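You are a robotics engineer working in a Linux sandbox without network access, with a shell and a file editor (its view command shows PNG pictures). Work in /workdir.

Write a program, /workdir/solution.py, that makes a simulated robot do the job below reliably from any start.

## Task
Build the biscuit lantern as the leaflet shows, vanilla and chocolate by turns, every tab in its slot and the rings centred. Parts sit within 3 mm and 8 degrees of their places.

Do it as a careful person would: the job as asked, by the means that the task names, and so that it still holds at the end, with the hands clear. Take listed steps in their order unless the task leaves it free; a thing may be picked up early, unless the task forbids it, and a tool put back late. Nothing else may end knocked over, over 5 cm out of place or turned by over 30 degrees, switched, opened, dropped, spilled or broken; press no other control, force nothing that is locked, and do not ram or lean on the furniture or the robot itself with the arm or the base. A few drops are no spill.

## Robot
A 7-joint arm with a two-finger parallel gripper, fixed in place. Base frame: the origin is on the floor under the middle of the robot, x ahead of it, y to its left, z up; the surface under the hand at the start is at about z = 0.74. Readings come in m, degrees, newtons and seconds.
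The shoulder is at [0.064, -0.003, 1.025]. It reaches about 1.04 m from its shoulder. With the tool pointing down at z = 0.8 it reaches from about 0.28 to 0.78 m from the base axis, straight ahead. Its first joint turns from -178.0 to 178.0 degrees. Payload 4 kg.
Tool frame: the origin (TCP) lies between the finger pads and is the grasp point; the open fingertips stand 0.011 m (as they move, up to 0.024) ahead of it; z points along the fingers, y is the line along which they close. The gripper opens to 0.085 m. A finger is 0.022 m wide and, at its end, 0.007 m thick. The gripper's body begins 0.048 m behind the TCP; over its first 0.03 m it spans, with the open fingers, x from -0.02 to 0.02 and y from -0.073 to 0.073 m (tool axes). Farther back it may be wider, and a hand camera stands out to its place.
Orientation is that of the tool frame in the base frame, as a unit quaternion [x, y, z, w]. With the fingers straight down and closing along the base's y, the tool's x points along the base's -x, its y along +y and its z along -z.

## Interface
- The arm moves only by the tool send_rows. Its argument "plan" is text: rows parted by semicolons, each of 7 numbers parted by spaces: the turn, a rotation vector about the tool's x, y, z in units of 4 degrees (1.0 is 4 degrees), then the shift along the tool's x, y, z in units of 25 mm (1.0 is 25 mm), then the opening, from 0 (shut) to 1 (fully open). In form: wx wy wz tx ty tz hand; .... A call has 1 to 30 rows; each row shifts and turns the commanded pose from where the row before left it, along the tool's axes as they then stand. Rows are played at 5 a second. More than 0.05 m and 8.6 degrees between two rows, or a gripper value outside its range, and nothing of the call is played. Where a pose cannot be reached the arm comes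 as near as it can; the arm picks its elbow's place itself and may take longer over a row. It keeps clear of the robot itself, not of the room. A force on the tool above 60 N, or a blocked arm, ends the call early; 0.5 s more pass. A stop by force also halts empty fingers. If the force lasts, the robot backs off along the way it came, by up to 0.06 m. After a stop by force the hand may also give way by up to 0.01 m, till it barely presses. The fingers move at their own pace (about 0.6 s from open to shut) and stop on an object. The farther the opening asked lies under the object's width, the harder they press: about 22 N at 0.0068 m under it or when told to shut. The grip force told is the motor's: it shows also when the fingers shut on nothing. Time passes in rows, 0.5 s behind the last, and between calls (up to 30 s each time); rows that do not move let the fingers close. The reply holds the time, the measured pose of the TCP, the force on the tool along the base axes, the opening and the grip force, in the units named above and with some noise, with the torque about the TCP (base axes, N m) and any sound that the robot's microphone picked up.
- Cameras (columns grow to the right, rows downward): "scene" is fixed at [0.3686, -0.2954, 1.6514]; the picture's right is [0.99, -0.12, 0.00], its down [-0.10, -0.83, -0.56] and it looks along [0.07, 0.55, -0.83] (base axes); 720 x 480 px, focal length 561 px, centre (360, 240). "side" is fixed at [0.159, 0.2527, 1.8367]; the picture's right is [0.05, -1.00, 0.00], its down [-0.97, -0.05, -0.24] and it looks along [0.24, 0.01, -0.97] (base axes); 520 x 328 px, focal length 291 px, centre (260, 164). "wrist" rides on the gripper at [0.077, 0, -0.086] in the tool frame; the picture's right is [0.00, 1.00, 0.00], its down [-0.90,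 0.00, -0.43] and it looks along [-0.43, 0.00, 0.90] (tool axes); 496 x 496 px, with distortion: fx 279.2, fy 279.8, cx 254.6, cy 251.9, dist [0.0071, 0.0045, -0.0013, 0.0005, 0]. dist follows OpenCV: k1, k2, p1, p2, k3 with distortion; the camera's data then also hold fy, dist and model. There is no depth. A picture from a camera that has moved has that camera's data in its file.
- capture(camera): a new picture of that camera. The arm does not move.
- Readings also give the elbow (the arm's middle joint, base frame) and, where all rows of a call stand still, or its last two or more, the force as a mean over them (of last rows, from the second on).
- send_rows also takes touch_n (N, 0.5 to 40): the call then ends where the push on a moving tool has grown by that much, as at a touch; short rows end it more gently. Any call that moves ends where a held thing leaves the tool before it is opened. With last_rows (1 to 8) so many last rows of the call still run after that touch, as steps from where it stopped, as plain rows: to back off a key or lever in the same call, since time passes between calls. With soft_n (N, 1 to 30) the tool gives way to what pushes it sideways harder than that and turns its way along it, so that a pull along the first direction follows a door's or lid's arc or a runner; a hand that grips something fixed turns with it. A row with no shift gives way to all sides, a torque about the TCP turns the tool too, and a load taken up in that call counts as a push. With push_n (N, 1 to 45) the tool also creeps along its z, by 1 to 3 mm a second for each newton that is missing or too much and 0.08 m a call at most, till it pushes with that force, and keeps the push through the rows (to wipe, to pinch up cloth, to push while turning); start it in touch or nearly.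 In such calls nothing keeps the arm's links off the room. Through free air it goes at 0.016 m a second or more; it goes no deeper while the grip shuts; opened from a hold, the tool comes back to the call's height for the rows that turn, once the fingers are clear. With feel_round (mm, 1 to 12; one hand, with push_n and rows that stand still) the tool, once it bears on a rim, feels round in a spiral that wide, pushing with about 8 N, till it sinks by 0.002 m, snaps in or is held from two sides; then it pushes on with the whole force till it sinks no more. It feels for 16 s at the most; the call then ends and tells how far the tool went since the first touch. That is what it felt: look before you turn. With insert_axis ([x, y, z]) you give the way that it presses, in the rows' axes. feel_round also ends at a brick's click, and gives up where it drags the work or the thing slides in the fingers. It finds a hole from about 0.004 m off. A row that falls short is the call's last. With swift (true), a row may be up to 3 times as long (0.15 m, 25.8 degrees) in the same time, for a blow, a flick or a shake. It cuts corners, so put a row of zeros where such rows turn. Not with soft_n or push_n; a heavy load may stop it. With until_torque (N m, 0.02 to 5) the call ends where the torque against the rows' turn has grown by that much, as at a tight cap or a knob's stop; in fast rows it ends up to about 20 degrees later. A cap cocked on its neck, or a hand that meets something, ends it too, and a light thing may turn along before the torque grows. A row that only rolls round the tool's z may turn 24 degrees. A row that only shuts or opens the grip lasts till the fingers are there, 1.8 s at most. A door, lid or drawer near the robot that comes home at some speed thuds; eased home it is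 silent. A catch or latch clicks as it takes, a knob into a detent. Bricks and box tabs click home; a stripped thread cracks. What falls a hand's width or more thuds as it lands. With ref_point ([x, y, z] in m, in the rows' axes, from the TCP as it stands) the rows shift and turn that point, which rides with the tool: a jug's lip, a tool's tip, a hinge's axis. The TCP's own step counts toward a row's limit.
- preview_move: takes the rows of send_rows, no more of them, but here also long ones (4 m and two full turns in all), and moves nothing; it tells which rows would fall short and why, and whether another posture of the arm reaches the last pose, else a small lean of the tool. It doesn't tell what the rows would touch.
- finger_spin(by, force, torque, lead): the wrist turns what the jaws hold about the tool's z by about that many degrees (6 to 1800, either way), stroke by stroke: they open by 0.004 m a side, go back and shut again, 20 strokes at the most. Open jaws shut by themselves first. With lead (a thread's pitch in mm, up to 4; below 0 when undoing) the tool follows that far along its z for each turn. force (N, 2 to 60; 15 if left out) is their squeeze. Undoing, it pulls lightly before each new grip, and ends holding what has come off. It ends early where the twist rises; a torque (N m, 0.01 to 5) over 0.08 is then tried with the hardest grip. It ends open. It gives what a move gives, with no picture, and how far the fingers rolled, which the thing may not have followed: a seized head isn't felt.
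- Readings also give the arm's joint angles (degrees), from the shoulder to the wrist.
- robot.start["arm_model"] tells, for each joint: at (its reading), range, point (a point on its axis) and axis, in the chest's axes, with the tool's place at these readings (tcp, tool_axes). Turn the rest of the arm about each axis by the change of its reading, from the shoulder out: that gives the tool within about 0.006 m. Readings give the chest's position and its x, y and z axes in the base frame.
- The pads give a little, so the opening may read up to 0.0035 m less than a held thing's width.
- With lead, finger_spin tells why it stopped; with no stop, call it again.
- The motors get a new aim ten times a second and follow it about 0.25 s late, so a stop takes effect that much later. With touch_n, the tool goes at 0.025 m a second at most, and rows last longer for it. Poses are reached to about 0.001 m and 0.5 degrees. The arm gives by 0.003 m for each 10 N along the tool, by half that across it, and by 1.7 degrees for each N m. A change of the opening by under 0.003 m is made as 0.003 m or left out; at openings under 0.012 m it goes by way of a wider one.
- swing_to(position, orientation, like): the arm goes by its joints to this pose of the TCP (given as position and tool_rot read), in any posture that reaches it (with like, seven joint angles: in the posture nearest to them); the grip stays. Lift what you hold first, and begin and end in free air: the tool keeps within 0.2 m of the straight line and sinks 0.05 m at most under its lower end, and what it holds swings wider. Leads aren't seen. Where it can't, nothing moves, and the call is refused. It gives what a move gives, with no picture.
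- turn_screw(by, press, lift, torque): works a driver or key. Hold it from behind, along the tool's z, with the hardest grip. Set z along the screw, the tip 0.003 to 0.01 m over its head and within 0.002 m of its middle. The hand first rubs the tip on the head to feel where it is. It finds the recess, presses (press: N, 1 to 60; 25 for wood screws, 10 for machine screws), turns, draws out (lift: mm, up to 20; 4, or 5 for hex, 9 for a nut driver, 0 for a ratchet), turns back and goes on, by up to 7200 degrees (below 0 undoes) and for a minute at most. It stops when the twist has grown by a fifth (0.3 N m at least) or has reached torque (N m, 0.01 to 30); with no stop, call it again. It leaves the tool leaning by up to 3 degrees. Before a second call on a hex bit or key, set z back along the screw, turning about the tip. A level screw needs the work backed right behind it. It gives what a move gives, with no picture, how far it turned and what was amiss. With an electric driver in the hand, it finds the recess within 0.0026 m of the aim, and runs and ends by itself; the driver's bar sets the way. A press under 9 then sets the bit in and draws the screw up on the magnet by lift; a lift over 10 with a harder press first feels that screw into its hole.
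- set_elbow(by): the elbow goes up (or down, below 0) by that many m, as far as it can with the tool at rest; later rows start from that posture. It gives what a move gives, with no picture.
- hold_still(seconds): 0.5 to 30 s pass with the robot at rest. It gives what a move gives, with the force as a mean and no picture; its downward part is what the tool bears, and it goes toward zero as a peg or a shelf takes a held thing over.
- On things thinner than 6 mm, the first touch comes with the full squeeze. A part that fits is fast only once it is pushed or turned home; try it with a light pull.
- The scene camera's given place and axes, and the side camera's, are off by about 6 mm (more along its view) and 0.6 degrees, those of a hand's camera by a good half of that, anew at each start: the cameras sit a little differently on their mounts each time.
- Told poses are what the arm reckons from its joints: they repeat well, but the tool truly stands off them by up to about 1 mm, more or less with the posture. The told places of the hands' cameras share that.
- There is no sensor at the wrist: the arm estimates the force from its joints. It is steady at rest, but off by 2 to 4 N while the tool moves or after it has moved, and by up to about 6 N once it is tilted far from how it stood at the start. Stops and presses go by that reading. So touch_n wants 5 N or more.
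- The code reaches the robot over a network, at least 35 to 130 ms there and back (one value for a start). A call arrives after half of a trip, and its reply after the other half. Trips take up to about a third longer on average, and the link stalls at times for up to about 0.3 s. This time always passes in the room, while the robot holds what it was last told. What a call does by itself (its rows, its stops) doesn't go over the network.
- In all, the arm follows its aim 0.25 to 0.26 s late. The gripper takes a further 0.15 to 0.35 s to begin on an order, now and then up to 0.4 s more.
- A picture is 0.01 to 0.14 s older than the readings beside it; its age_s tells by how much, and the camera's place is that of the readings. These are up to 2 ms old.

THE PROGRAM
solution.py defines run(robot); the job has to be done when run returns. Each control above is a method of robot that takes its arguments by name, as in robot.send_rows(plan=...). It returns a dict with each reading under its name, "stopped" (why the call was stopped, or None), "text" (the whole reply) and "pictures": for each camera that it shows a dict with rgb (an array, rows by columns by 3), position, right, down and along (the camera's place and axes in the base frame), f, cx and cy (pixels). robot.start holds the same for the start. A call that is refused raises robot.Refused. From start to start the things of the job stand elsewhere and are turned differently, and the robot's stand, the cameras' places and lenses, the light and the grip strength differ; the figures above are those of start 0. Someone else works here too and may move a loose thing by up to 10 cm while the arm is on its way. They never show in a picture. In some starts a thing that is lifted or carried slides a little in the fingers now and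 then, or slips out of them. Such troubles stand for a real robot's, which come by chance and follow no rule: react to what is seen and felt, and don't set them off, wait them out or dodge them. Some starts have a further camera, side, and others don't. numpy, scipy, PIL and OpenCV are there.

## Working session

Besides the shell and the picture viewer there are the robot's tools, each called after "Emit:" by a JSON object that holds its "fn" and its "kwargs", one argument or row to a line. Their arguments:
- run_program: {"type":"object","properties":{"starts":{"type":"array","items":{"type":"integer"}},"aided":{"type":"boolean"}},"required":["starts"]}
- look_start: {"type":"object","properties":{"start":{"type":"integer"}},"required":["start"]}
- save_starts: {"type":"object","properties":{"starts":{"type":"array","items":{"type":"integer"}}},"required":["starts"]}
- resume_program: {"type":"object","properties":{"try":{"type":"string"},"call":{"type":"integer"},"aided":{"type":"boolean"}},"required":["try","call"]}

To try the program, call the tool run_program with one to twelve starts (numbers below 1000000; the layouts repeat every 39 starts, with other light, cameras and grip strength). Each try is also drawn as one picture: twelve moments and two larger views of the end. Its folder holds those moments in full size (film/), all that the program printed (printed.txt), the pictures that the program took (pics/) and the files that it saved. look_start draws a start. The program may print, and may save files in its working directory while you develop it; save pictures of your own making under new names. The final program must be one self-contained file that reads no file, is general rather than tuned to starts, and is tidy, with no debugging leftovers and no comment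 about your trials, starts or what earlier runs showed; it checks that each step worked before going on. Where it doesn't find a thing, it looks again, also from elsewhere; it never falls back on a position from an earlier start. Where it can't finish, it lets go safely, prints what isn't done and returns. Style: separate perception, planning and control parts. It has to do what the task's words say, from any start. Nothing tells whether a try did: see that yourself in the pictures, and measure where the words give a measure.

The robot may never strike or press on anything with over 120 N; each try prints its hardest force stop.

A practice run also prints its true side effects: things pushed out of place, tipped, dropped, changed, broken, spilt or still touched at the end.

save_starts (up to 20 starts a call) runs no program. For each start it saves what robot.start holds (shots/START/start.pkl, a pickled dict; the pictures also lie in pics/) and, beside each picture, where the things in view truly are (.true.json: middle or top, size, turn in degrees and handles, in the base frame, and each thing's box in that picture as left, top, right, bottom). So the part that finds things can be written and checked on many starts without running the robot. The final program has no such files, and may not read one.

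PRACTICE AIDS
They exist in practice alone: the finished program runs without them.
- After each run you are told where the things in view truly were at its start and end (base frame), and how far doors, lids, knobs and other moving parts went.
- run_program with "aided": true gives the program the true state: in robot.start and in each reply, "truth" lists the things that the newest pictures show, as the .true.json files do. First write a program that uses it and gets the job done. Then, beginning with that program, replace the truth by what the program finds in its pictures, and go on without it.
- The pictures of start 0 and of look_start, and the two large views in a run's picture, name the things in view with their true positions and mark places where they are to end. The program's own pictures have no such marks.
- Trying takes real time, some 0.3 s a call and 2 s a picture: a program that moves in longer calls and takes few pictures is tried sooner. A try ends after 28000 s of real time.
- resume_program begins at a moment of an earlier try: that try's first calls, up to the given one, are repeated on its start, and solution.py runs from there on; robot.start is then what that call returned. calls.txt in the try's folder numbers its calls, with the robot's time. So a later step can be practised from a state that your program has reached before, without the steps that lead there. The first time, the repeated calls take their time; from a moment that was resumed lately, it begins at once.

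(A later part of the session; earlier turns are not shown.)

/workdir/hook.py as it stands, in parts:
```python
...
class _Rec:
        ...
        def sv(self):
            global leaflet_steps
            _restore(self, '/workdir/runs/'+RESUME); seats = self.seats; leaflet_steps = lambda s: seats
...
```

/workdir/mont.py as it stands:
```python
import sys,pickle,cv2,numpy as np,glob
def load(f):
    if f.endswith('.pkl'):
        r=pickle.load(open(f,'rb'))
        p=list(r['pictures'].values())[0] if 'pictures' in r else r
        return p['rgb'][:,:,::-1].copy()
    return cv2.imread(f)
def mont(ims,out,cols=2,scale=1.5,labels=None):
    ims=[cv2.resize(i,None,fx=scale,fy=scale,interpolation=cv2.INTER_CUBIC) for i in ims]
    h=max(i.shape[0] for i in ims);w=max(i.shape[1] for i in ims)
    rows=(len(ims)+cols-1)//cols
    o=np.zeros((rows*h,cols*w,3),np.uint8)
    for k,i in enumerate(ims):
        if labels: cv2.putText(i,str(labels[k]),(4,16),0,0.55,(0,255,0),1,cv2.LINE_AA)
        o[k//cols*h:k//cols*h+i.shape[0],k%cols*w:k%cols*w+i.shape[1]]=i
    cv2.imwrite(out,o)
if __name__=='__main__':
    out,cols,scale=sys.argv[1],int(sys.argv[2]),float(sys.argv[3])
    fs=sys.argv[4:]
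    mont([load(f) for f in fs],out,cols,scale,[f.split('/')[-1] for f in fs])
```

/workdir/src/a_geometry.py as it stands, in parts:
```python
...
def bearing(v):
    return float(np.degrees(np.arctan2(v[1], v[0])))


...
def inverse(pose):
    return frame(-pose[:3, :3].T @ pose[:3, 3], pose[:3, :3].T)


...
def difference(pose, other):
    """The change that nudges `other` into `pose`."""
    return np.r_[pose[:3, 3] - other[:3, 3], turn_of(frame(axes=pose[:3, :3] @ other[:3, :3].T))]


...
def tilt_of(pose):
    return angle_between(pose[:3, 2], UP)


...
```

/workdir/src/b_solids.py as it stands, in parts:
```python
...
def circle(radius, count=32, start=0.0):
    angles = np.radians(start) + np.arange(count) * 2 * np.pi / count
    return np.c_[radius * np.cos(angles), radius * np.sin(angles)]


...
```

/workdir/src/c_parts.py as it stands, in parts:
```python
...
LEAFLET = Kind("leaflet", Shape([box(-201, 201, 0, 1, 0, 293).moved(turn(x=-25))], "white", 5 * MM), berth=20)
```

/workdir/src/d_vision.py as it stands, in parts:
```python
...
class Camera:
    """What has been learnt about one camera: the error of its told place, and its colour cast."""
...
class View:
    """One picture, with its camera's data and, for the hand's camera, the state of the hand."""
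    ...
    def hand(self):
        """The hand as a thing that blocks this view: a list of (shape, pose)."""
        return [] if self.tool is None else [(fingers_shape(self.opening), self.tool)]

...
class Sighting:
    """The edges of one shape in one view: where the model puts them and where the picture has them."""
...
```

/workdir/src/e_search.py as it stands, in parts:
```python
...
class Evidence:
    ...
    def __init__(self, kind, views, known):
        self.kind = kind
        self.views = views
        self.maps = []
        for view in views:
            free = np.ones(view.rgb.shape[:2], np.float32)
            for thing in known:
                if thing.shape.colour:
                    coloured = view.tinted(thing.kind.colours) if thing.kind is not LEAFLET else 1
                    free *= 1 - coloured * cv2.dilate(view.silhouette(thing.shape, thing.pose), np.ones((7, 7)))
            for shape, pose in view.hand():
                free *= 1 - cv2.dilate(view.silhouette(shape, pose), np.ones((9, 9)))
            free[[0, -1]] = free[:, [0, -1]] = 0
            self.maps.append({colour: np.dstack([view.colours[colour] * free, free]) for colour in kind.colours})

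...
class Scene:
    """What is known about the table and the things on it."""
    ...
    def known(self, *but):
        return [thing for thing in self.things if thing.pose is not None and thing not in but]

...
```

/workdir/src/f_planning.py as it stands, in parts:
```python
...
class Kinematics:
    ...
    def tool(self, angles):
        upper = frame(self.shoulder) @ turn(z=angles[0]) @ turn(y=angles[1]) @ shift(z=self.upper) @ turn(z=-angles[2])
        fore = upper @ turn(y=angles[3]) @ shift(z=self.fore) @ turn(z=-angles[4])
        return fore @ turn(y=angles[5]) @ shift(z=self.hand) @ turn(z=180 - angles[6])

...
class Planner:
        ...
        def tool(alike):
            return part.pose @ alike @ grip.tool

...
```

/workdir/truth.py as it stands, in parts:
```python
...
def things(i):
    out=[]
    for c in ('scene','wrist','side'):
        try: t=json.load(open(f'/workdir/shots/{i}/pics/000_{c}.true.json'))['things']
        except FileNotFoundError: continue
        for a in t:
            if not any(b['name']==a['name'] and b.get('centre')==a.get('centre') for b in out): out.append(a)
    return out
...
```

```bash
cd /workdir; sed 's/np.float64//g;s/np.float32//g' runs/012_start4/log.txt | cut -c1-190 | head -110
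```

```text
  2     0  base True [469.8  82.  754.9] y-59.6 t0.0 [(0.79, 0.94), (0.19, 0.43), (0.17, 0.52)]
 25    43  base True [469.5 100.1 764.4] y-120.2 t0.0 [(0.69, 0.71), (0.2, 0.41), (0.14, 0.25)]
 25    43  calib True [ 0.2  0.6 -1.4  0.2 -0.2  0.2] [469.4  99.8 764. ] y-120.0 t0.0
 25    43  rack True [ 455.9 -170.7  739.7] y-88.9 t0.0
 29    59  route [(0.906), (0.876)] 0.0s
 36    85  calib True [ 1.3  0.6 -1.4  0.2 -0.3  0.1] [469.6  99.9 763.4] y-120.0 t0.0
 36    85  rack True [ 455.8 -170.6  739.5] y-88.9 t0.0
 36    85  find roof [367.1 356.7 763.8] y-62.4 t0.0 [(0.6, 0.86)] 0.8s
 36    85  find finial [ 286.5 -135.1  767.1] y-23.7 t0.0 [(0.67, 0.79)] 1.5s
 36    85  find candle [304.3 -71.4 753.3] y48.2 t32.4 [(0.4, 0.31), (0.48, 0.53), (0.46, 0.72)] 4.3s
 36    85  find largest ring [536.2 308.3 760.1] y-51.8 t0.0 [(0.74, 0.89), (0.38, 0.39), (0.27, 0.34)] 1.4s
 36    85  find large ring [614.1 429.1 759.8] y-151.5 t0.0 [(0.28, 0.36), (0.6, 0.72), (0.35, 0.41)] 2.3s
 36    85  find middle ring [440.8 491.6 760.4] y108.7 t0.0 [(0.71, 0.91), (0.43, 0.46), (0.24, 0.29)] 1.9s
 36    85  find small ring [329.9 495.4 760.1] y-154.9 t0.0 [(0.42, 0.37), (0.61, 0.73), (0.23, 0.35)] 2.3s
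 36    85  find smallest ring [517.  395.3 760.6] y-66.8 t0.0 [(0.5, 0.54), (0.59, 0.86), (0.16, 0.54)] 1.8s
 36    85 ==== STEP 0 candle
 36    85 CHOOSE candle [304.3 -71.4 753.3] y48.2 t32.4 w37 cost 2.9 lean 26/8 [115 -10  50  36] [112 -15  31  95]  7.1s
 39   114  track True [(0.62, 0.65), (0.61, 0.65), (0.61, 0.64)] [-1.6 -4.   1.  -6.6  8.7  2.1] 0.5s
 41   116  track True [(0.6, 0.66), (0.6, 0.67), (0.57, 0.68)] [ 1.5 -3.9 -0.1 -9.1 -2.9  3.8] 0.5s
 42   118  settle [-0.6  0.1 -0.1 -0.2  0.1  0.2]
 43   122  feel True [-0.3 -0.  -0.3] 
 44   124  shut 37.5
 45   126  route [(0.92), (0.828)] 0.2s
 48   132  held 0.63 [ 2.4  0.4  0.3 -0.7  8.3  0. ] 0.3s
 48   132  follow True 0.95 [ 0.   0.1 -0.3  0.  -0.  -0. ] 0.0s
 50   140  held 0.60 [-0.8  0.4  0.1 -0.4 -0.4 -0. ] 0.3s
 50   140  follow True 0.91 [ 0.2 -0.5 -0.3  0.  -0.  -0. ] 0.0s
 52   143  feel True [ 0.2 -0.3 -0.2] left 14.8
 53   143  held 0.60 [-0.1  0.1 -0.2 -0.2  0.1 -0. ] 0.3s
 53   143  follow True 0.89 [ 0.   0.   0.3  0.  -0.   0. ] 0.0s
 54   145  settle [ 0.3  0.1 -0.  -0.  -0.1 -0. ]
 55   147  feel True [0.4 0.1 2.7] left 1.5
 58   151  follow True 0.93 [-0.2  0.1  0.1  0.  -0.   0. ] 0.0s
 58   151  seated candle True 0.66 [ 0.5 -1.6  0.   0.   0.   0. ]
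 58   151 ==== STEP 1 vanilla window
 58   151 CHOOSE vanilla window [552.9 -83.7 761.5] y-88.9 t0.0 w7 cost 0.0 lean 0/0 [ 92   0  49 100] [116   0  37  74]  0.3s
 61   161  track True [(0.61, 0.87)] [ 0.7  0.5 -2.2 -0.  -0.   0.6] 0.1s
 63   162  track True [(0.56, 0.87), (0.64, 0.94), (0.59, 0.88)] [-3.3 -0.1  4.8 -0.3 91.1 -1.2] 0.3s
 63   162 >> Trying again: the vanilla window has moved.
 63   162 CHOOSE vanilla window [ 554.5 -168.7  761.5] y-88.9 t0.0 w7 cost 0.0 lean 0/0 [ 87   0  52 109] [116   0  37  74]  0.2s
 66   165  track True [(0.58, 0.82), (0.59, 0.64), (0.58, 0.76)] [ 0.7  0.4 -2.3 -0.  -0.   0.7] 0.7s
 68   167  track True [(0.48, 0.91), (0.61, 0.83), (0.55, 0.93)] [ -85.7    0.6   68.8   -1.2 -179.5    0.5] 0.7s
 68   167 >> Trying again: the vanilla window has moved.
 68   167 CHOOSE vanilla window [ 556.2 -253.7  761.5] y-88.9 t0.0 w7 cost 0.0 lean 0/0 [ 78   0  56 118] [116   0  37  74]  0.2s
 71   170  track True [(0.59, 0.87), (0.59, 0.76), (0.58, 0.84)] [ 0.8  0.5 -1.9 -0.  -0.   0.7] 0.7s
 73   172  track True [(0.5, 0.88), (0.63, 0.85), (0.61, 0.81)] [-84.1   0.4  67.9 179.7  -1.1  -0.2] 0.6s
 73   172 >> Trying again: the vanilla window has moved.
 80   190  find vanilla window None [(0.35, 0.4), (0.37, 0.36), (0.36, 0.36)] 2.9s
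 96   220  swing True [96.2 29.4 -4.3 64.8  2.2 85.7 88.5] [98.77 29.37  0.   64.79  0.   85.84 90.  ]
109   233  find vanilla window [ 556.1 -253.6  761.4] y90.6 t0.0 [(0.53, 0.77), (0.53, 0.78), (0.53, 0.77)] 18.0s
116   268  find vanilla window [553.3 -83.7 761.7] y-88.9 t0.0 [(0.62, 0.81), (0.62, 0.82), (0.62, 0.82)] 3.1s
123   289  find vanilla window [ 554.8 -168.9  760.7] y-88.0 t0.0 [(0.59, 0.76), (0.59, 0.76), (0.54, 0.67)] 1.6s
123   289 >> Trying again: there is no way to take the vanilla window.
123   289 CHOOSE vanilla window [ 556.1 -253.6  761.4] y90.6 t0.0 w7 cost 0.0 lean 0/0 [ 78   0  56 -62] [116   0  37  74]  0.1s
126   302  track True [(0.66, 0.83)] [ 1.1  0.5 -2.6  0.   0.   0.7] 0.0s
128   304  track True [(0.65, 0.85)] [ 1.8 -1.1 -3.9 -0.  -0.   0.1] 0.0s
129   305  settle [ 0.1 -0.2  0.4 -0.1  0.1 -0.2]
130   308  feel True [-0.1  0.5  0.3] 
131   310  shut 5.3
132   312  route [(0.974), (0.942), (0.882)] 0.4s
136   323  held 0.81 [ 1.2  0.4  0.6 -0.5  8.  -0.2] 0.3s
136   323  follow True 0.90 [ 0.3  0.3 -0.2 -0.   0.  -0. ] 0.0s
138   332  held 0.93 [-3.1  0.8  8.5 -0.4  0.4 -0.5] 0.3s
138   332  follow True 0.92 [-0.6  0.2 -0.2 -0.  -0.   0. ] 0.0s
140   333  held 0.89 [ 0.4  0.1  0.4  0.1  0.1 -0. ] 0.0s
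140   333  follow True 0.91 [ 0.1 -0.2 -0.3 -0.  -0.   0. ] 0.0s
142   336  feel True [-0.3  0.5 -0.3] left 13.6
143   336  held 0.91 [-0.3 -0.  -0.1 -0.  -0.1  0. ] 0.0s
143   336  follow True 0.92 [ 0.   0.2  0.1 -0.  -0.   0. ] 0.0s
145   339  settle [-0.4  0.2 -0.4 -0.   0.1 -0. ]
146   341  feel True [0.4 0.9 0.6] left -0.5
149   344  follow True 0.92 [ 0.  -0.2 -0.  -0.  -0.  -0. ] 0.0s
149   344  seated vanilla window True 0.94 [ 0.4  0.3  0.7  0.   0.1 -0.4]
149   344 ==== STEP 2 vanilla window
149   344 CHOOSE vanilla window [ 554.8 -168.9  760.7] y-88.0 t0.0 w7 cost 0.0 lean 0/0 [ 87   0  52 110] [104   0  43  22]  0.1s
152   357  track True [(0.59, 0.84), (0.58, 0.8), (0.55, 0.77)] [ 0.8  0.3 -1.6 -0.  -0.  -0.2] 0.4s
154   358  track True [(0.53, 0.9), (0.61, 0.96), (0.6, 0.9)] [ 66.8  -0.7   0.7  -1.4 -87.3   1. ] 0.4s
154   358 >> Trying again: the vanilla window has moved.
154   358 CHOOSE vanilla window [553.3 -83.7 761.7] y-88.9 t0.0 w7 cost 0.0 lean 0/0 [ 91   0  49 100] [104   0  43  22]  0.2s
157   361  track True [(0.61, 0.84)] [ 0.6  0.1 -1.9 -0.   0.   0.7] 0.0s
159   363  track True [(0.57, 0.91), (0.6, 0.88), (0.6, 0.88)] [   8.5   -0.6   71.4   -1.  -176.4    0.2] 0.4s
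159   363 >> Trying again: the vanilla window has moved.
166   380  find vanilla window [553.4 -83.6 761.6] y-88.8 t0.0 [(0.63, 0.82), (0.63, 0.83), (0.59, 0.84)] 5.7s
173   403  find vanilla window [ 554.8 -169.1  760.6] y91.7 t0.0 [(0.6, 0.75), (0.6, 0.75), (0.6, 0.75)] 1.5s
173   403 >> Trying again: there is no way to take the vanilla window.
173   403 CHOOSE vanilla window [553.4 -83.6 761.6] y-88.8 t0.0 w7 cost 0.0 lean 0/0 [ 91   0  49 100] [104   0  43  22]  0.1s
176   408  track True [(0.62, 0.87)] [ 1.1  0.1 -2.3  0.   0.   0.5] 0.0s
178   409  track True [(0.56, 0.9), (0.61, 0.85), (0.6, 0.89)] [  10.3   -0.7   69.8   -0.7 -176.     0.1] 0.3s
178   409 >> Trying again: the vanilla window has moved.
178   409 CHOOSE vanilla window [ 554.8 -169.1  760.6] y91.7 t0.0 w7 cost 0.0 lean 0/0 [ 87   0  52 -69] [104   0  43  22]  0.0s
181   420  track True [(0.69, 0.83)] [ 1.5  0.7 -1.7  0.   0.  -0.3] 0.0s
183   422  track True [(0.66, 0.87)] [ 1.5 -0.8 -2.4 -0.  -0.  -0.1] 0.0s
184   423  settle [-0.   0.  -0.3  0.1 -0.1 -0.2]
185   426  feel True [-0.4 -0.4 -0.3] 
186   427  shut 5.3
187   430  route [(1.016), (0.881)] 0.2s
190   437  held 0.87 [-15.5  -0.5   9.3   0.5  -3.7  -0.3] 0.3s
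190   437  follow True 0.95 [-0.3 -0.2  0.6 -0.  -0.   0.1] 0.0s
192   438  held 0.84 [-1.  -0.1 -0.   0.1 -0.4 -0. ] 0.0s
192   438  follow True 0.95 [-0.3  0.  -0.1 -0.  -0.  -0.1] 0.0s
194   441  feel True [-0.1 -0.3 -0.2] left 13.8
195   441  held 0.84 [ 0.1 -0.   0.1 -0.1  0.1 -0.1] 0.0s
195   441  follow True 0.96 [ 0.1 -0.1  0.2 -0.  -0.   0. ] 0.0s
201   448  settle [ 0.1  0.2 -0.   0.3 -0.1  0.1]
202   451  feel True [0.4 0.  1. ] left -0.2
205   454  follow True 0.95 [ 0.   0.3 -0.  -0.  -0.  -0. ] 0.0s
205   454  seated vanilla window False 0.30 [-0.  -0.4 -0.2  0.1 -0.1 -0.6]
210   463  follow True 0.92 [-0.1 -0.3 -0.1 -0.   0.  -0.1] 0.0s
210   463  seated vanilla window False 0.21 [-0.3  0.4  0.8  0.1 -0.1  0.5]
210   463 CHOOSE vanilla window [493.2  58.3 763.9] y30.5 t0.0 w7 cost 0.0 lean 0/0 [104   0  43  22] [104   0  43  22]  0.0s
```

```bash
cd /workdir; cat >> dev.py <<'E'
def _sh(p): return None if p is None else '%s y%.1f t%.1f' % ((p[:3, 3]*1e3).round(1), bearing(p[:3, 0]), tilt_of(p))
def dd(a, b): return (difference(a, b)*([1e3]*3+[1]*3)).round(1)
def ld(a, b): return dd(inverse(b)@a, np.eye(4))
def rdir(run): return glob.glob('/workdir/runs/%s*'%run)[0]
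def recall(run,n,cam=None):
    """view and scene as they were at call n"""
    d=rdir(run);r=pickle.load(open('%s/v%04d.pkl'%(d,n),'rb'))
    pic=dict(r['pic'],rgb=cv2.imread('%s/pics/%03d_wrist.png'%(d,n))[:,:,::-1])
    if cam is None: cam=Camera();cam.correction=r['corr'];cam.casts=list(r['casts'])
    v=View(pic,cam,r['tool'],r['opening']);S=Scene();S.table=r['table']
    for t,p in zip(S.things,r['things']): t.pose=p
    S.lantern=[S.things[i] for i in r['lantern']];v.in_hand=r['in_hand'];v.load=r['load'] and S.things[r['load']]
    return v,S
def drawn(v,items,scale=1.4,blockers=None):
    im=cv2.resize((255*(v.rgb[:,:,::-1]/255)**.75).astype(np.uint8),None,fx=scale,fy=scale,interpolation=cv2.INTER_CUBIC)
    for i,(shape,pose) in enumerate(items):
        s=Sighting(v,shape,pose,v.hand()+[b for j,b in enumerate(items) if j!=i],2)
        if s.count:
            for p,o,w in zip(s.expected,s.offset,s.weight):
                q=((p+.5)*scale-.5);cv2.circle(im,(int(q[0]*16),int(q[1]*16)),9,(0,255,0) if abs(o)<1 and w>.15 else (255,0,255),-1,cv2.LINE_AA,4)
    return im
E
cat > sv.py <<'E'
from dev import *
# python3 sv.py run scale cols [raw] [crop=x0,y0,x1,y1] n1 n2 ...
run,scale,cols=sys.argv[1],float(sys.argv[2]),int(sys.argv[3]);ims=[];lab=[];raw=False;c=(0,0,496,496)
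for a in sys.argv[4:]:
    if a=='raw': raw=True;continue
    if a=='ov': raw=False;continue
    if a.startswith('crop'): c=list(map(int,a[5:].split(',')));continue
    v,S=recall(run,int(a));items=[(t.shape,t.pose) for t in S.known() if t.shape.colour and t.kind is not LEAFLET]
    if v.load: items.append((v.load.shape,v.tool@v.in_hand))
    im=drawn(v,[] if raw else items,scale);ims.append(im[int(c[1]*scale):int(c[3]*scale),int(c[0]*scale):int(c[2]*scale)].copy());lab.append(a)
mont(ims,'v/a.png',cols,1,lab)
E
ls runs/012_start4/pics | sed -n 20,30p | tr '\n' ' '; python3 sv.py 012 1.1 4 crop=90,60,410,440 39 41 48 53 63 128 136 138 190 205 208 210
```

```text
017_wrist.png 020_wrist.json 020_wrist.png 022_wrist.json 022_wrist.png 024_wrist.json 024_wrist.png 027_wrist.json 027_wrist.png 029_wrist.json 029_wrist.png [ WARN:0@0.646] global loadsave.cpp:275 findDecoder imread_('/workdir/runs/012_start4/pics/041_wrist.png'): can't open/read file: check file path/integrity
Traceback (most recent call last):
  File "/workdir/sv.py", line 8, in <module>
    v,S=recall(run,int(a));items=[(t.shape,t.pose) for t in S.known() if t.shape.colour and t.kind is not LEAFLET]
        ~~~~~~^^^^^^^^^^^^
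  File "/workdir/dev.py", line 60, in recall
    pic=dict(r['pic'],rgb=cv2.imread('%s/pics/%03d_wrist.png'%(d,n))[:,:,::-1])
                          ~~~~~~~~~~~~~~~~~~~~~~~~~~~~~~~~~~~~~~~~~~^^^^^^^^^^
TypeError: 'NoneType' object is not subscriptable
```

```bash
cd /workdir; ls runs/012_start4/pics | wc -l;  ls runs/012_start4/pics | tail -4; sed -n 36,46p runs/012_start4/calls.txt | cut -c1-150; du -sh runs/012_start4
```

```text
200
298_wrist.json
298_wrist.png
301_wrist.json
301_wrist.png
36 85.2 s capture
37 111.6 s send_rows
38 114.0 s swing_to
39 114.1 s capture
40 116.2 s swing_to
41 116.3 s capture
42 118.4 s send_rows
43 121.6 s send_rows
44 123.5 s send_rows
45 125.7 s send_rows
46 127.9 s swing_to
36M	runs/012_start4
```

```bash
cd /workdir; ls; wc -l src/*.py hook.py dev.py; cat mk.sh; cat hook.py; cat dev.py; cat sv.py
```

```text
__pycache__
cal0.pkl
cal8.pkl
dev.py
exp1.py
exp2.py
exp3.py
exp4.py
exp5.py
exp6.py
exp7.py
exp8.py
hook.py
kin.py
layouts.json
lib0.py
mk.sh
mont.py
o1.txt
o2.txt
pics
rect.pkl
runs
shots
solution.py
src
start0
sv.py
sv11.pkl
sv26.pkl
sv28.pkl
sv29.pkl
sv34.pkl
sv4.pkl
t_cal.py
t_col.py
t_l.py
t_m.py
t_m2.py
t_p.py
t_r.py
t_ring.py
t_s.py
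t_sh2.py
t_shapes.py
truth.py
v
  106 src/a_geometry.py
  159 src/b_solids.py
  192 src/c_parts.py
  235 src/d_vision.py
  352 src/e_search.py
  286 src/f_planning.py
  105 src/g_control.py
  347 src/h_job.py
  106 hook.py
   73 dev.py
 1961 total
#!/bin/bash
# ./mk.sh            dev build;  ./mk.sh final;  ./mk.sh 012_start0/state0100.pkl
cd /workdir; cat src/*.py > solution.py
if [ "$1" != final ]; then echo "RESUME = '$1'" >> solution.py; cat hook.py >> solution.py; fi
python3 -m py_compile solution.py


# ---- development hooks (not part of the program)
import pickle as _pk, time as _tm, traceback as _tb, builtins as _bi, os as _os
np.set_printoptions(precision=2, suppress=True, linewidth=200)
_G = {'n': 0, 'clock': 0, 'log': None, 'cap': 0, 'B': None, 'rec': []}
def _log(*a):
    if _G['log'] is None: _G['log'] = open(_G.get('logname', 'log.txt'), 'w')
    _bi.print('%3d %5.0f' % (_G['n'], _G['clock']), *a, file=_G['log'], flush=True)
def print(*a):
    _log('>>', *a); _bi.print(_G['n'], *a)
def _sh(p): return None if p is None else '%s y%.1f t%.1f' % ((p[:3, 3]*1e3).round(1), bearing(p[:3, 0]), tilt_of(p))
def _d(a, b): return (difference(a, b)*([1e3]*3+[1]*3)).round(1)
def _l(a, b): return _d(inverse(b)@a, np.eye(4))
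class _Rec:
    def __init__(s, r): s.r = r; s.start = r.start; s.Refused = r.Refused
    def __getattr__(s, name):
        def f(**kw):
            try: o = getattr(s.r, name)(**kw)
            except s.r.Refused as e:
                _log('REFUSED', name, e); raise
            _G['n'] += 1; _G['clock'] = o.get('clock', _G['clock'])
            if o.get('stopped'): _log('   stop', name, o['stopped'][:90], o['contact_force'], o['grip_width'])
            return o
        return f
def _wrap(cls, name, after):
    f = getattr(cls, name)
    def g(self, *a, **k):
        t = _tm.process_time(); pre = a[0].pose if a and isinstance(a[0], (Thing, Seat)) else None
        r = f(self, *a, **k); after(self, r, pre, _tm.process_time()-t, *a, **k); return r
    setattr(cls, name, g)
_look = Arm.look
def _look2(self):
    pic = self.robot.capture(camera='wrist')['pictures']['wrist']; B = _G['B']
    v = View(pic, self.camera, self.pose, self.opening); v.n = _G['n']
    _pk.dump(dict(pic={k: x for k, x in pic.items() if k != 'rgb'}, jpg=cv2.imencode('.png', pic['rgb'])[1] if _os.path.exists('/workdir/KEEP') else None, tool=self.pose, opening=self.opening, corr=self.camera.correction,
                  casts=self.camera.casts, things=[t.pose for t in B.scene.things], table=B.scene.table, in_hand=B.in_hand,
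                  lantern=[B.scene.things.index(t) for t in B.scene.lantern], load=B.move and B.scene.things.index(B.move.part)), open('v%04d.pkl' % v.n, 'wb'))
    return v
Arm.look = _look2
_refine = Scene.refine
def _refine2(self, *a, **k):
    r = _refine(self, *a, **k); _G['fit'] = r[1]; return r
Scene.refine = _refine2
_conf = Evidence.confidence
def _conf2(self, p, f):
    c = _conf(self, p, f); _G.setdefault('conf', []).append((round(c, 2), round(float(f.support), 2))); return c
Evidence.confidence = _conf2
def _pc():
    c = _G.pop('conf', []); return c[:1]+sorted(c[1:])[::-1][:2]
_fg = Scene.fit_group
def _fg2(self, *a, **k):
    r = _fg(self, *a, **k); _G['gfit'] = r[1]; return r
Scene.fit_group = _fg2
_wrap(Scene, 'track', lambda s, r, pre, t, th, v: _log(' track', r, _pc(), _l(th.pose, pre), '%.1fs' % t))
_wrap(Scene, 'find', lambda s, r, pre, t, th, *a: _log(' find', th.kind.name, _sh(th.pose), _pc(), '%.1fs' % t))
_wrap(Scene, 'find_base', lambda s, r, pre, t, *a: _log(' base', r, _sh(s.base.pose), _pc()))
_wrap(Scene, 'calibrate', lambda s, r, pre, t, c, *a: _log(' calib', r, _d(c.correction, np.eye(4)), _sh(s.base.pose)))
_wrap(Scene, 'find_rack', lambda s, r, pre, t, *a: _log(' rack', r, _sh(s.rack.pose)))
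_wrap(Scene, 'follow', lambda s, r, pre, t, seat, *a: _log(' follow', r, '%.2f' % _G['gfit'].support, _l(seat.pose, pre), '%.1fs' % t))
_wrap(Scene, 'seated', lambda s, r, pre, t, p, seat, v: _log(' seated', p.kind.name, r, '%.2f' % _G['fit'].support, _l(p.pose, seat.pose)))
_wrap(Scene, 'fit_held', lambda s, r, pre, t, p, ih, v: _log(' held', '%.2f' % r[1].support, _d(r[0], ih), '%.1fs' % t))
_wrap(Builder, 'choose', lambda s, r, pre, t, seat, f: _log('CHOOSE', seat.kind.name, _sh(r.part.pose), 'w%.0f' % (r.grip.width*1e3), 'cost %.1f' % r.cost, 'lean %.0f/%.0f' % (180-tilt_of(r.pick), 180-tilt_of(r.goal@r.grip.tool)),
      s.kinematics.posture(r.pick)[3:].astype(int), s.kinematics.posture(r.goal@r.grip.tool)[3:].astype(int), '' if r.seat is seat else 'DETOUR', '%.1fs' % t))
_wrap(Planner, 'route', lambda s, r, pre, t, *a: (r is None or len(r) > 1 or t > 1) and _log(' route', r and [round(p[2, 3], 3) for p in r], '%.1fs' % t))
_wrap(Arm, 'settle', lambda s, r, pre, t, goal, gauge, *a: _log(' settle', _l(s.pose@inverse(goal)@gauge, gauge)))
_wrap(Arm, 'feel', lambda s, r, pre, t, goal, *a: _log(' feel', r, _d(s.pose, goal)[:3], 'left %.1f' % (1e3*((s.pose@_G['B'].in_hand)[2, 3]-_G['B'].move.goal[2, 3])) if _G['B'].move else ''))
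_wrap(Arm, 'grip', lambda s, r, pre, t, o: o == 0 and _log(' shut %.1f' % (s.opening*1e3)))
_wrap(Arm, 'swing', lambda s, r, pre, t, goal, post: (not r or np.abs(s.angles-post).max() > 4) and _log(' swing', r, s.angles, post))
_fill = Builder.fill
def _fill2(self, seat):
    S = self.scene
    _pk.dump(dict(things=[t.pose for t in S.things], table=S.table, lantern=[S.things.index(t) for t in S.lantern], corr=self.arm.camera.correction, casts=self.arm.camera.casts, n=_G['n'],
                  seats=[(x.local, x.part and S.things.index(x.part)) for x in self.seats], angles=self.arm.angles), open('state%04d.pkl' % _G['n'], 'wb'))
    _log('==== STEP', self.seats.index(seat), seat.kind.name); _fill(self, seat)
Builder.fill = _fill2
_init = Builder.__init__
def _init2(self, robot):
    _init(self, robot); _G['B'] = self
Builder.__init__ = _init2
def _restore(B, f):
    st = _pk.load(open(f, 'rb')); S = B.scene; B.seats = leaflet_steps(S)
    for t, p in zip(S.things, st['things']): t.pose = p
    S.table = st['table']; S.lantern = [S.things[i] for i in st['lantern']]; B.arm.camera.correction = st['corr']; B.arm.camera.casts = st['casts']; _G['n'] = st['n']
    for x, (l, p) in zip(B.seats, st['seats']): x.local = l; x.part = p and S.things[p]
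_run = run
def run(robot):
    t0 = _tm.time()
    if RESUME:
        n = int(RESUME.split('start')[1].split('/')[0]); st0 = _pk.load(open('/workdir/shots/%d/start.pkl' % (n % 39), 'rb'))
        class R2: pass
        r = _Rec(robot); r.start = dict(robot.start); r.start['arm_model'] = st0['arm_model']; r.start.setdefault('chest position', st0['chest position'])
        if 'position' not in r.start: r.start.update(robot.hold_still(seconds=0.5))
        r.start['pictures'] = dict(st0['pictures'], wrist=robot.capture(camera='wrist')['pictures']['wrist'])
        global leaflet_steps
        _steps = leaflet_steps
        def sv(self):
            global leaflet_steps
            _restore(self, '/workdir/runs/'+RESUME); seats = self.seats; leaflet_steps = lambda s: seats
        Builder.survey = sv
        _f2 = Builder.fill
        Builder.fill = lambda self, seat: seat.part or _f2(self, seat)
    else: r = _Rec(robot)
    try: _run(r)
    except Exception: _log(_tb.format_exc()); raise
    _log('END real %.0f cpu %.0f' % (_tm.time()-t0, _tm.process_time()))
import glob,pickle,sys
for _f in sorted(glob.glob('/workdir/src/*.py')):
    exec(compile(open(_f).read(),_f,'exec'))
from mont import mont,load
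np.set_printoptions(precision=3,suppress=True,linewidth=170)
def capview(f,cam=None):
    r=pickle.load(open(f,'rb'));st=r['state'];n,p=list(r['pictures'].items())[0]
    if n!='wrist': return View(p)
    return View(p,cam,frame(st['position'],Rotation.from_quat(st['tool_rot']).as_matrix()),st['grip_width'])
def overlay(view,items,scale=3,crop=True,blockers=(),reach=2,pad=20,gamma=0.75):
    im=cv2.resize((255*(view.rgb[:,:,::-1]/255)**gamma).astype(np.uint8),None,fx=scale,fy=scale,interpolation=cv2.INTER_CUBIC)
    allp=[]
    for shape,pose in items:
        s=Sighting(view,shape,pose,list(blockers),reach)
        if not s.count: continue
        allp.append(s.expected)
        for p,o,w,rim in zip(s.expected,s.offset,s.weight,s.rim):
            q=((p+.5)*scale-.5)
            cv2.circle(im,(int(q[0]*16),int(q[1]*16)),14,(0,255,0) if abs(o)<1 and w>.15 else (255,0,255),-1,cv2.LINE_AA,4)
    if crop and allp:
        p=np.vstack(allp);a=np.maximum((p.min(0)-pad)*scale,0).astype(int);b=((p.max(0)+pad)*scale).astype(int)
        im=im[a[1]:b[1],a[0]:b[0]]
    return im.copy()
def rectify(view,pose,hx,hy,res=0.2,grid=5,gamma=0.8):
    """picture of the plane z=0 of pose, x right, y up; mm grid"""
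    gx=np.arange(-hx,hx,res)+res/2;gy=-(np.arange(-hy,hy,res)+res/2)
    X,Y=np.meshgrid(gx,gy);P=carry(pose,np.stack([X,Y,0*X],-1)*MM)
    im=np.ascontiguousarray((255*(sample(view.rgb,view.project(P))[:,:,::-1]/255)**gamma).astype(np.uint8))
    if grid:
        for x in np.arange(-(hx//grid)*grid,hx,grid):
            for y in np.arange(-(hy//grid)*grid,hy,grid):
                cv2.circle(im,(int(round((x+hx)/res-.5)),int(round((hy-y)/res-.5))),2 if x==0 or y==0 else 1,(0,255,0) if x%10==0 and y%10==0 else (255,255,0),-1)
    return im
def hexshape(a=62,r=48.25,L=27.2,W=8.3,hole=19.55,h=12,col='chocolate'):
    slots=[carry(turn(z=60*k),at_height(rectangle(r-W/2,r+W/2,-L/2,L/2),0))[:,:2] for k in range(6)]
    out=carry(turn(z=30),at_height(circle(a/np.cos(np.pi/6),6),0))[:,:2]
    return Shape([prism(out,-h,0,slots+[circle(hole)])],col)
def calib(run,ids,B0,h=12):
    cam=Camera();V=[capview('runs/%s/cap_%03d.pkl'%(run,i),cam) for i in ids];S=hexshape(h=h)
    def subj(x):
        cam.correction=nudged(np.eye(4),x[:6]);B=nudged(B0,x[6:12])
        return [(v,S,B,[]) for v in V]
    f=align(subj,[.005,.005,.015,.5,.5,.5,.01,.01,.005,.2,.2,5],[20,14,10,6,4,3,2,2])
    k=np.array([1e3]*3+[1]*3+[1e3]*3+[1]*3)
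    print(f.values*k,np.sqrt(np.diag(f.covariance))*k,round(f.support,3),f.count)
    subj(f.values);return cam,nudged(B0,f.values[6:12]),V

def falsecol(v):
    c=v.colours;o=np.zeros(v.rgb.shape,np.float32)+v.rgb.mean(2,keepdims=True)*0.25
    for k,col in (('white',(255,255,255)),('blue',(255,80,0)),('chocolate',(255,0,255)),('vanilla',(0,255,0)),('gold',(0,220,255)),('red',(0,0,255))):
        o=o*(1-c[k][...,None])+c[k][...,None]*np.array(col)
    return o.astype(np.uint8)
def _sh(p): return None if p is None else '%s y%.1f t%.1f' % ((p[:3, 3]*1e3).round(1), bearing(p[:3, 0]), tilt_of(p))
def dd(a, b): return (difference(a, b)*([1e3]*3+[1]*3)).round(1)
def ld(a, b): return dd(inverse(b)@a, np.eye(4))
def rdir(run): return glob.glob('/workdir/runs/%s*'%run)[0]
def recall(run,n,cam=None):
    """view and scene as they were at call n"""
    d=rdir(run);r=pickle.load(open('%s/v%04d.pkl'%(d,n),'rb'))
    pic=dict(r['pic'],rgb=cv2.imread('%s/pics/%03d_wrist.png'%(d,n))[:,:,::-1])
    if cam is None: cam=Camera();cam.correction=r['corr'];cam.casts=list(r['casts'])
    v=View(pic,cam,r['tool'],r['opening']);S=Scene();S.table=r['table']
    for t,p in zip(S.things,r['things']): t.pose=p
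    S.lantern=[S.things[i] for i in r['lantern']];v.in_hand=r['in_hand'];v.load=r['load'] and S.things[r['load']]
    return v,S
def drawn(v,items,scale=1.4,blockers=None):
    im=cv2.resize((255*(v.rgb[:,:,::-1]/255)**.75).astype(np.uint8),None,fx=scale,fy=scale,interpolation=cv2.INTER_CUBIC)
    for i,(shape,pose) in enumerate(items):
        s=Sighting(v,shape,pose,v.hand()+[b for j,b in enumerate(items) if j!=i],2)
        if s.count:
            for p,o,w in zip(s.expected,s.offset,s.weight):
                q=((p+.5)*scale-.5);cv2.circle(im,(int(q[0]*16),int(q[1]*16)),9,(0,255,0) if abs(o)<1 and w>.15 else (255,0,255),-1,cv2.LINE_AA,4)
    return im
from dev import *
# python3 sv.py run scale cols [raw] [crop=x0,y0,x1,y1] n1 n2 ...
run,scale,cols=sys.argv[1],float(sys.argv[2]),int(sys.argv[3]);ims=[];lab=[];raw=False;c=(0,0,496,496)
for a in sys.argv[4:]:
    if a=='raw': raw=True;continue
    if a=='ov': raw=False;continue
    if a.startswith('crop'): c=list(map(int,a[5:].split(',')));continue
    v,S=recall(run,int(a));items=[(t.shape,t.pose) for t in S.known() if t.shape.colour and t.kind is not LEAFLET]
    if v.load: items.append((v.load.shape,v.tool@v.in_hand))
    im=drawn(v,[] if raw else items,scale);ims.append(im[int(c[1]*scale):int(c[3]*scale),int(c[0]*scale):int(c[2]*scale)].copy());lab.append(a)
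mont(ims,'v/a.png',cols,1,lab)
```

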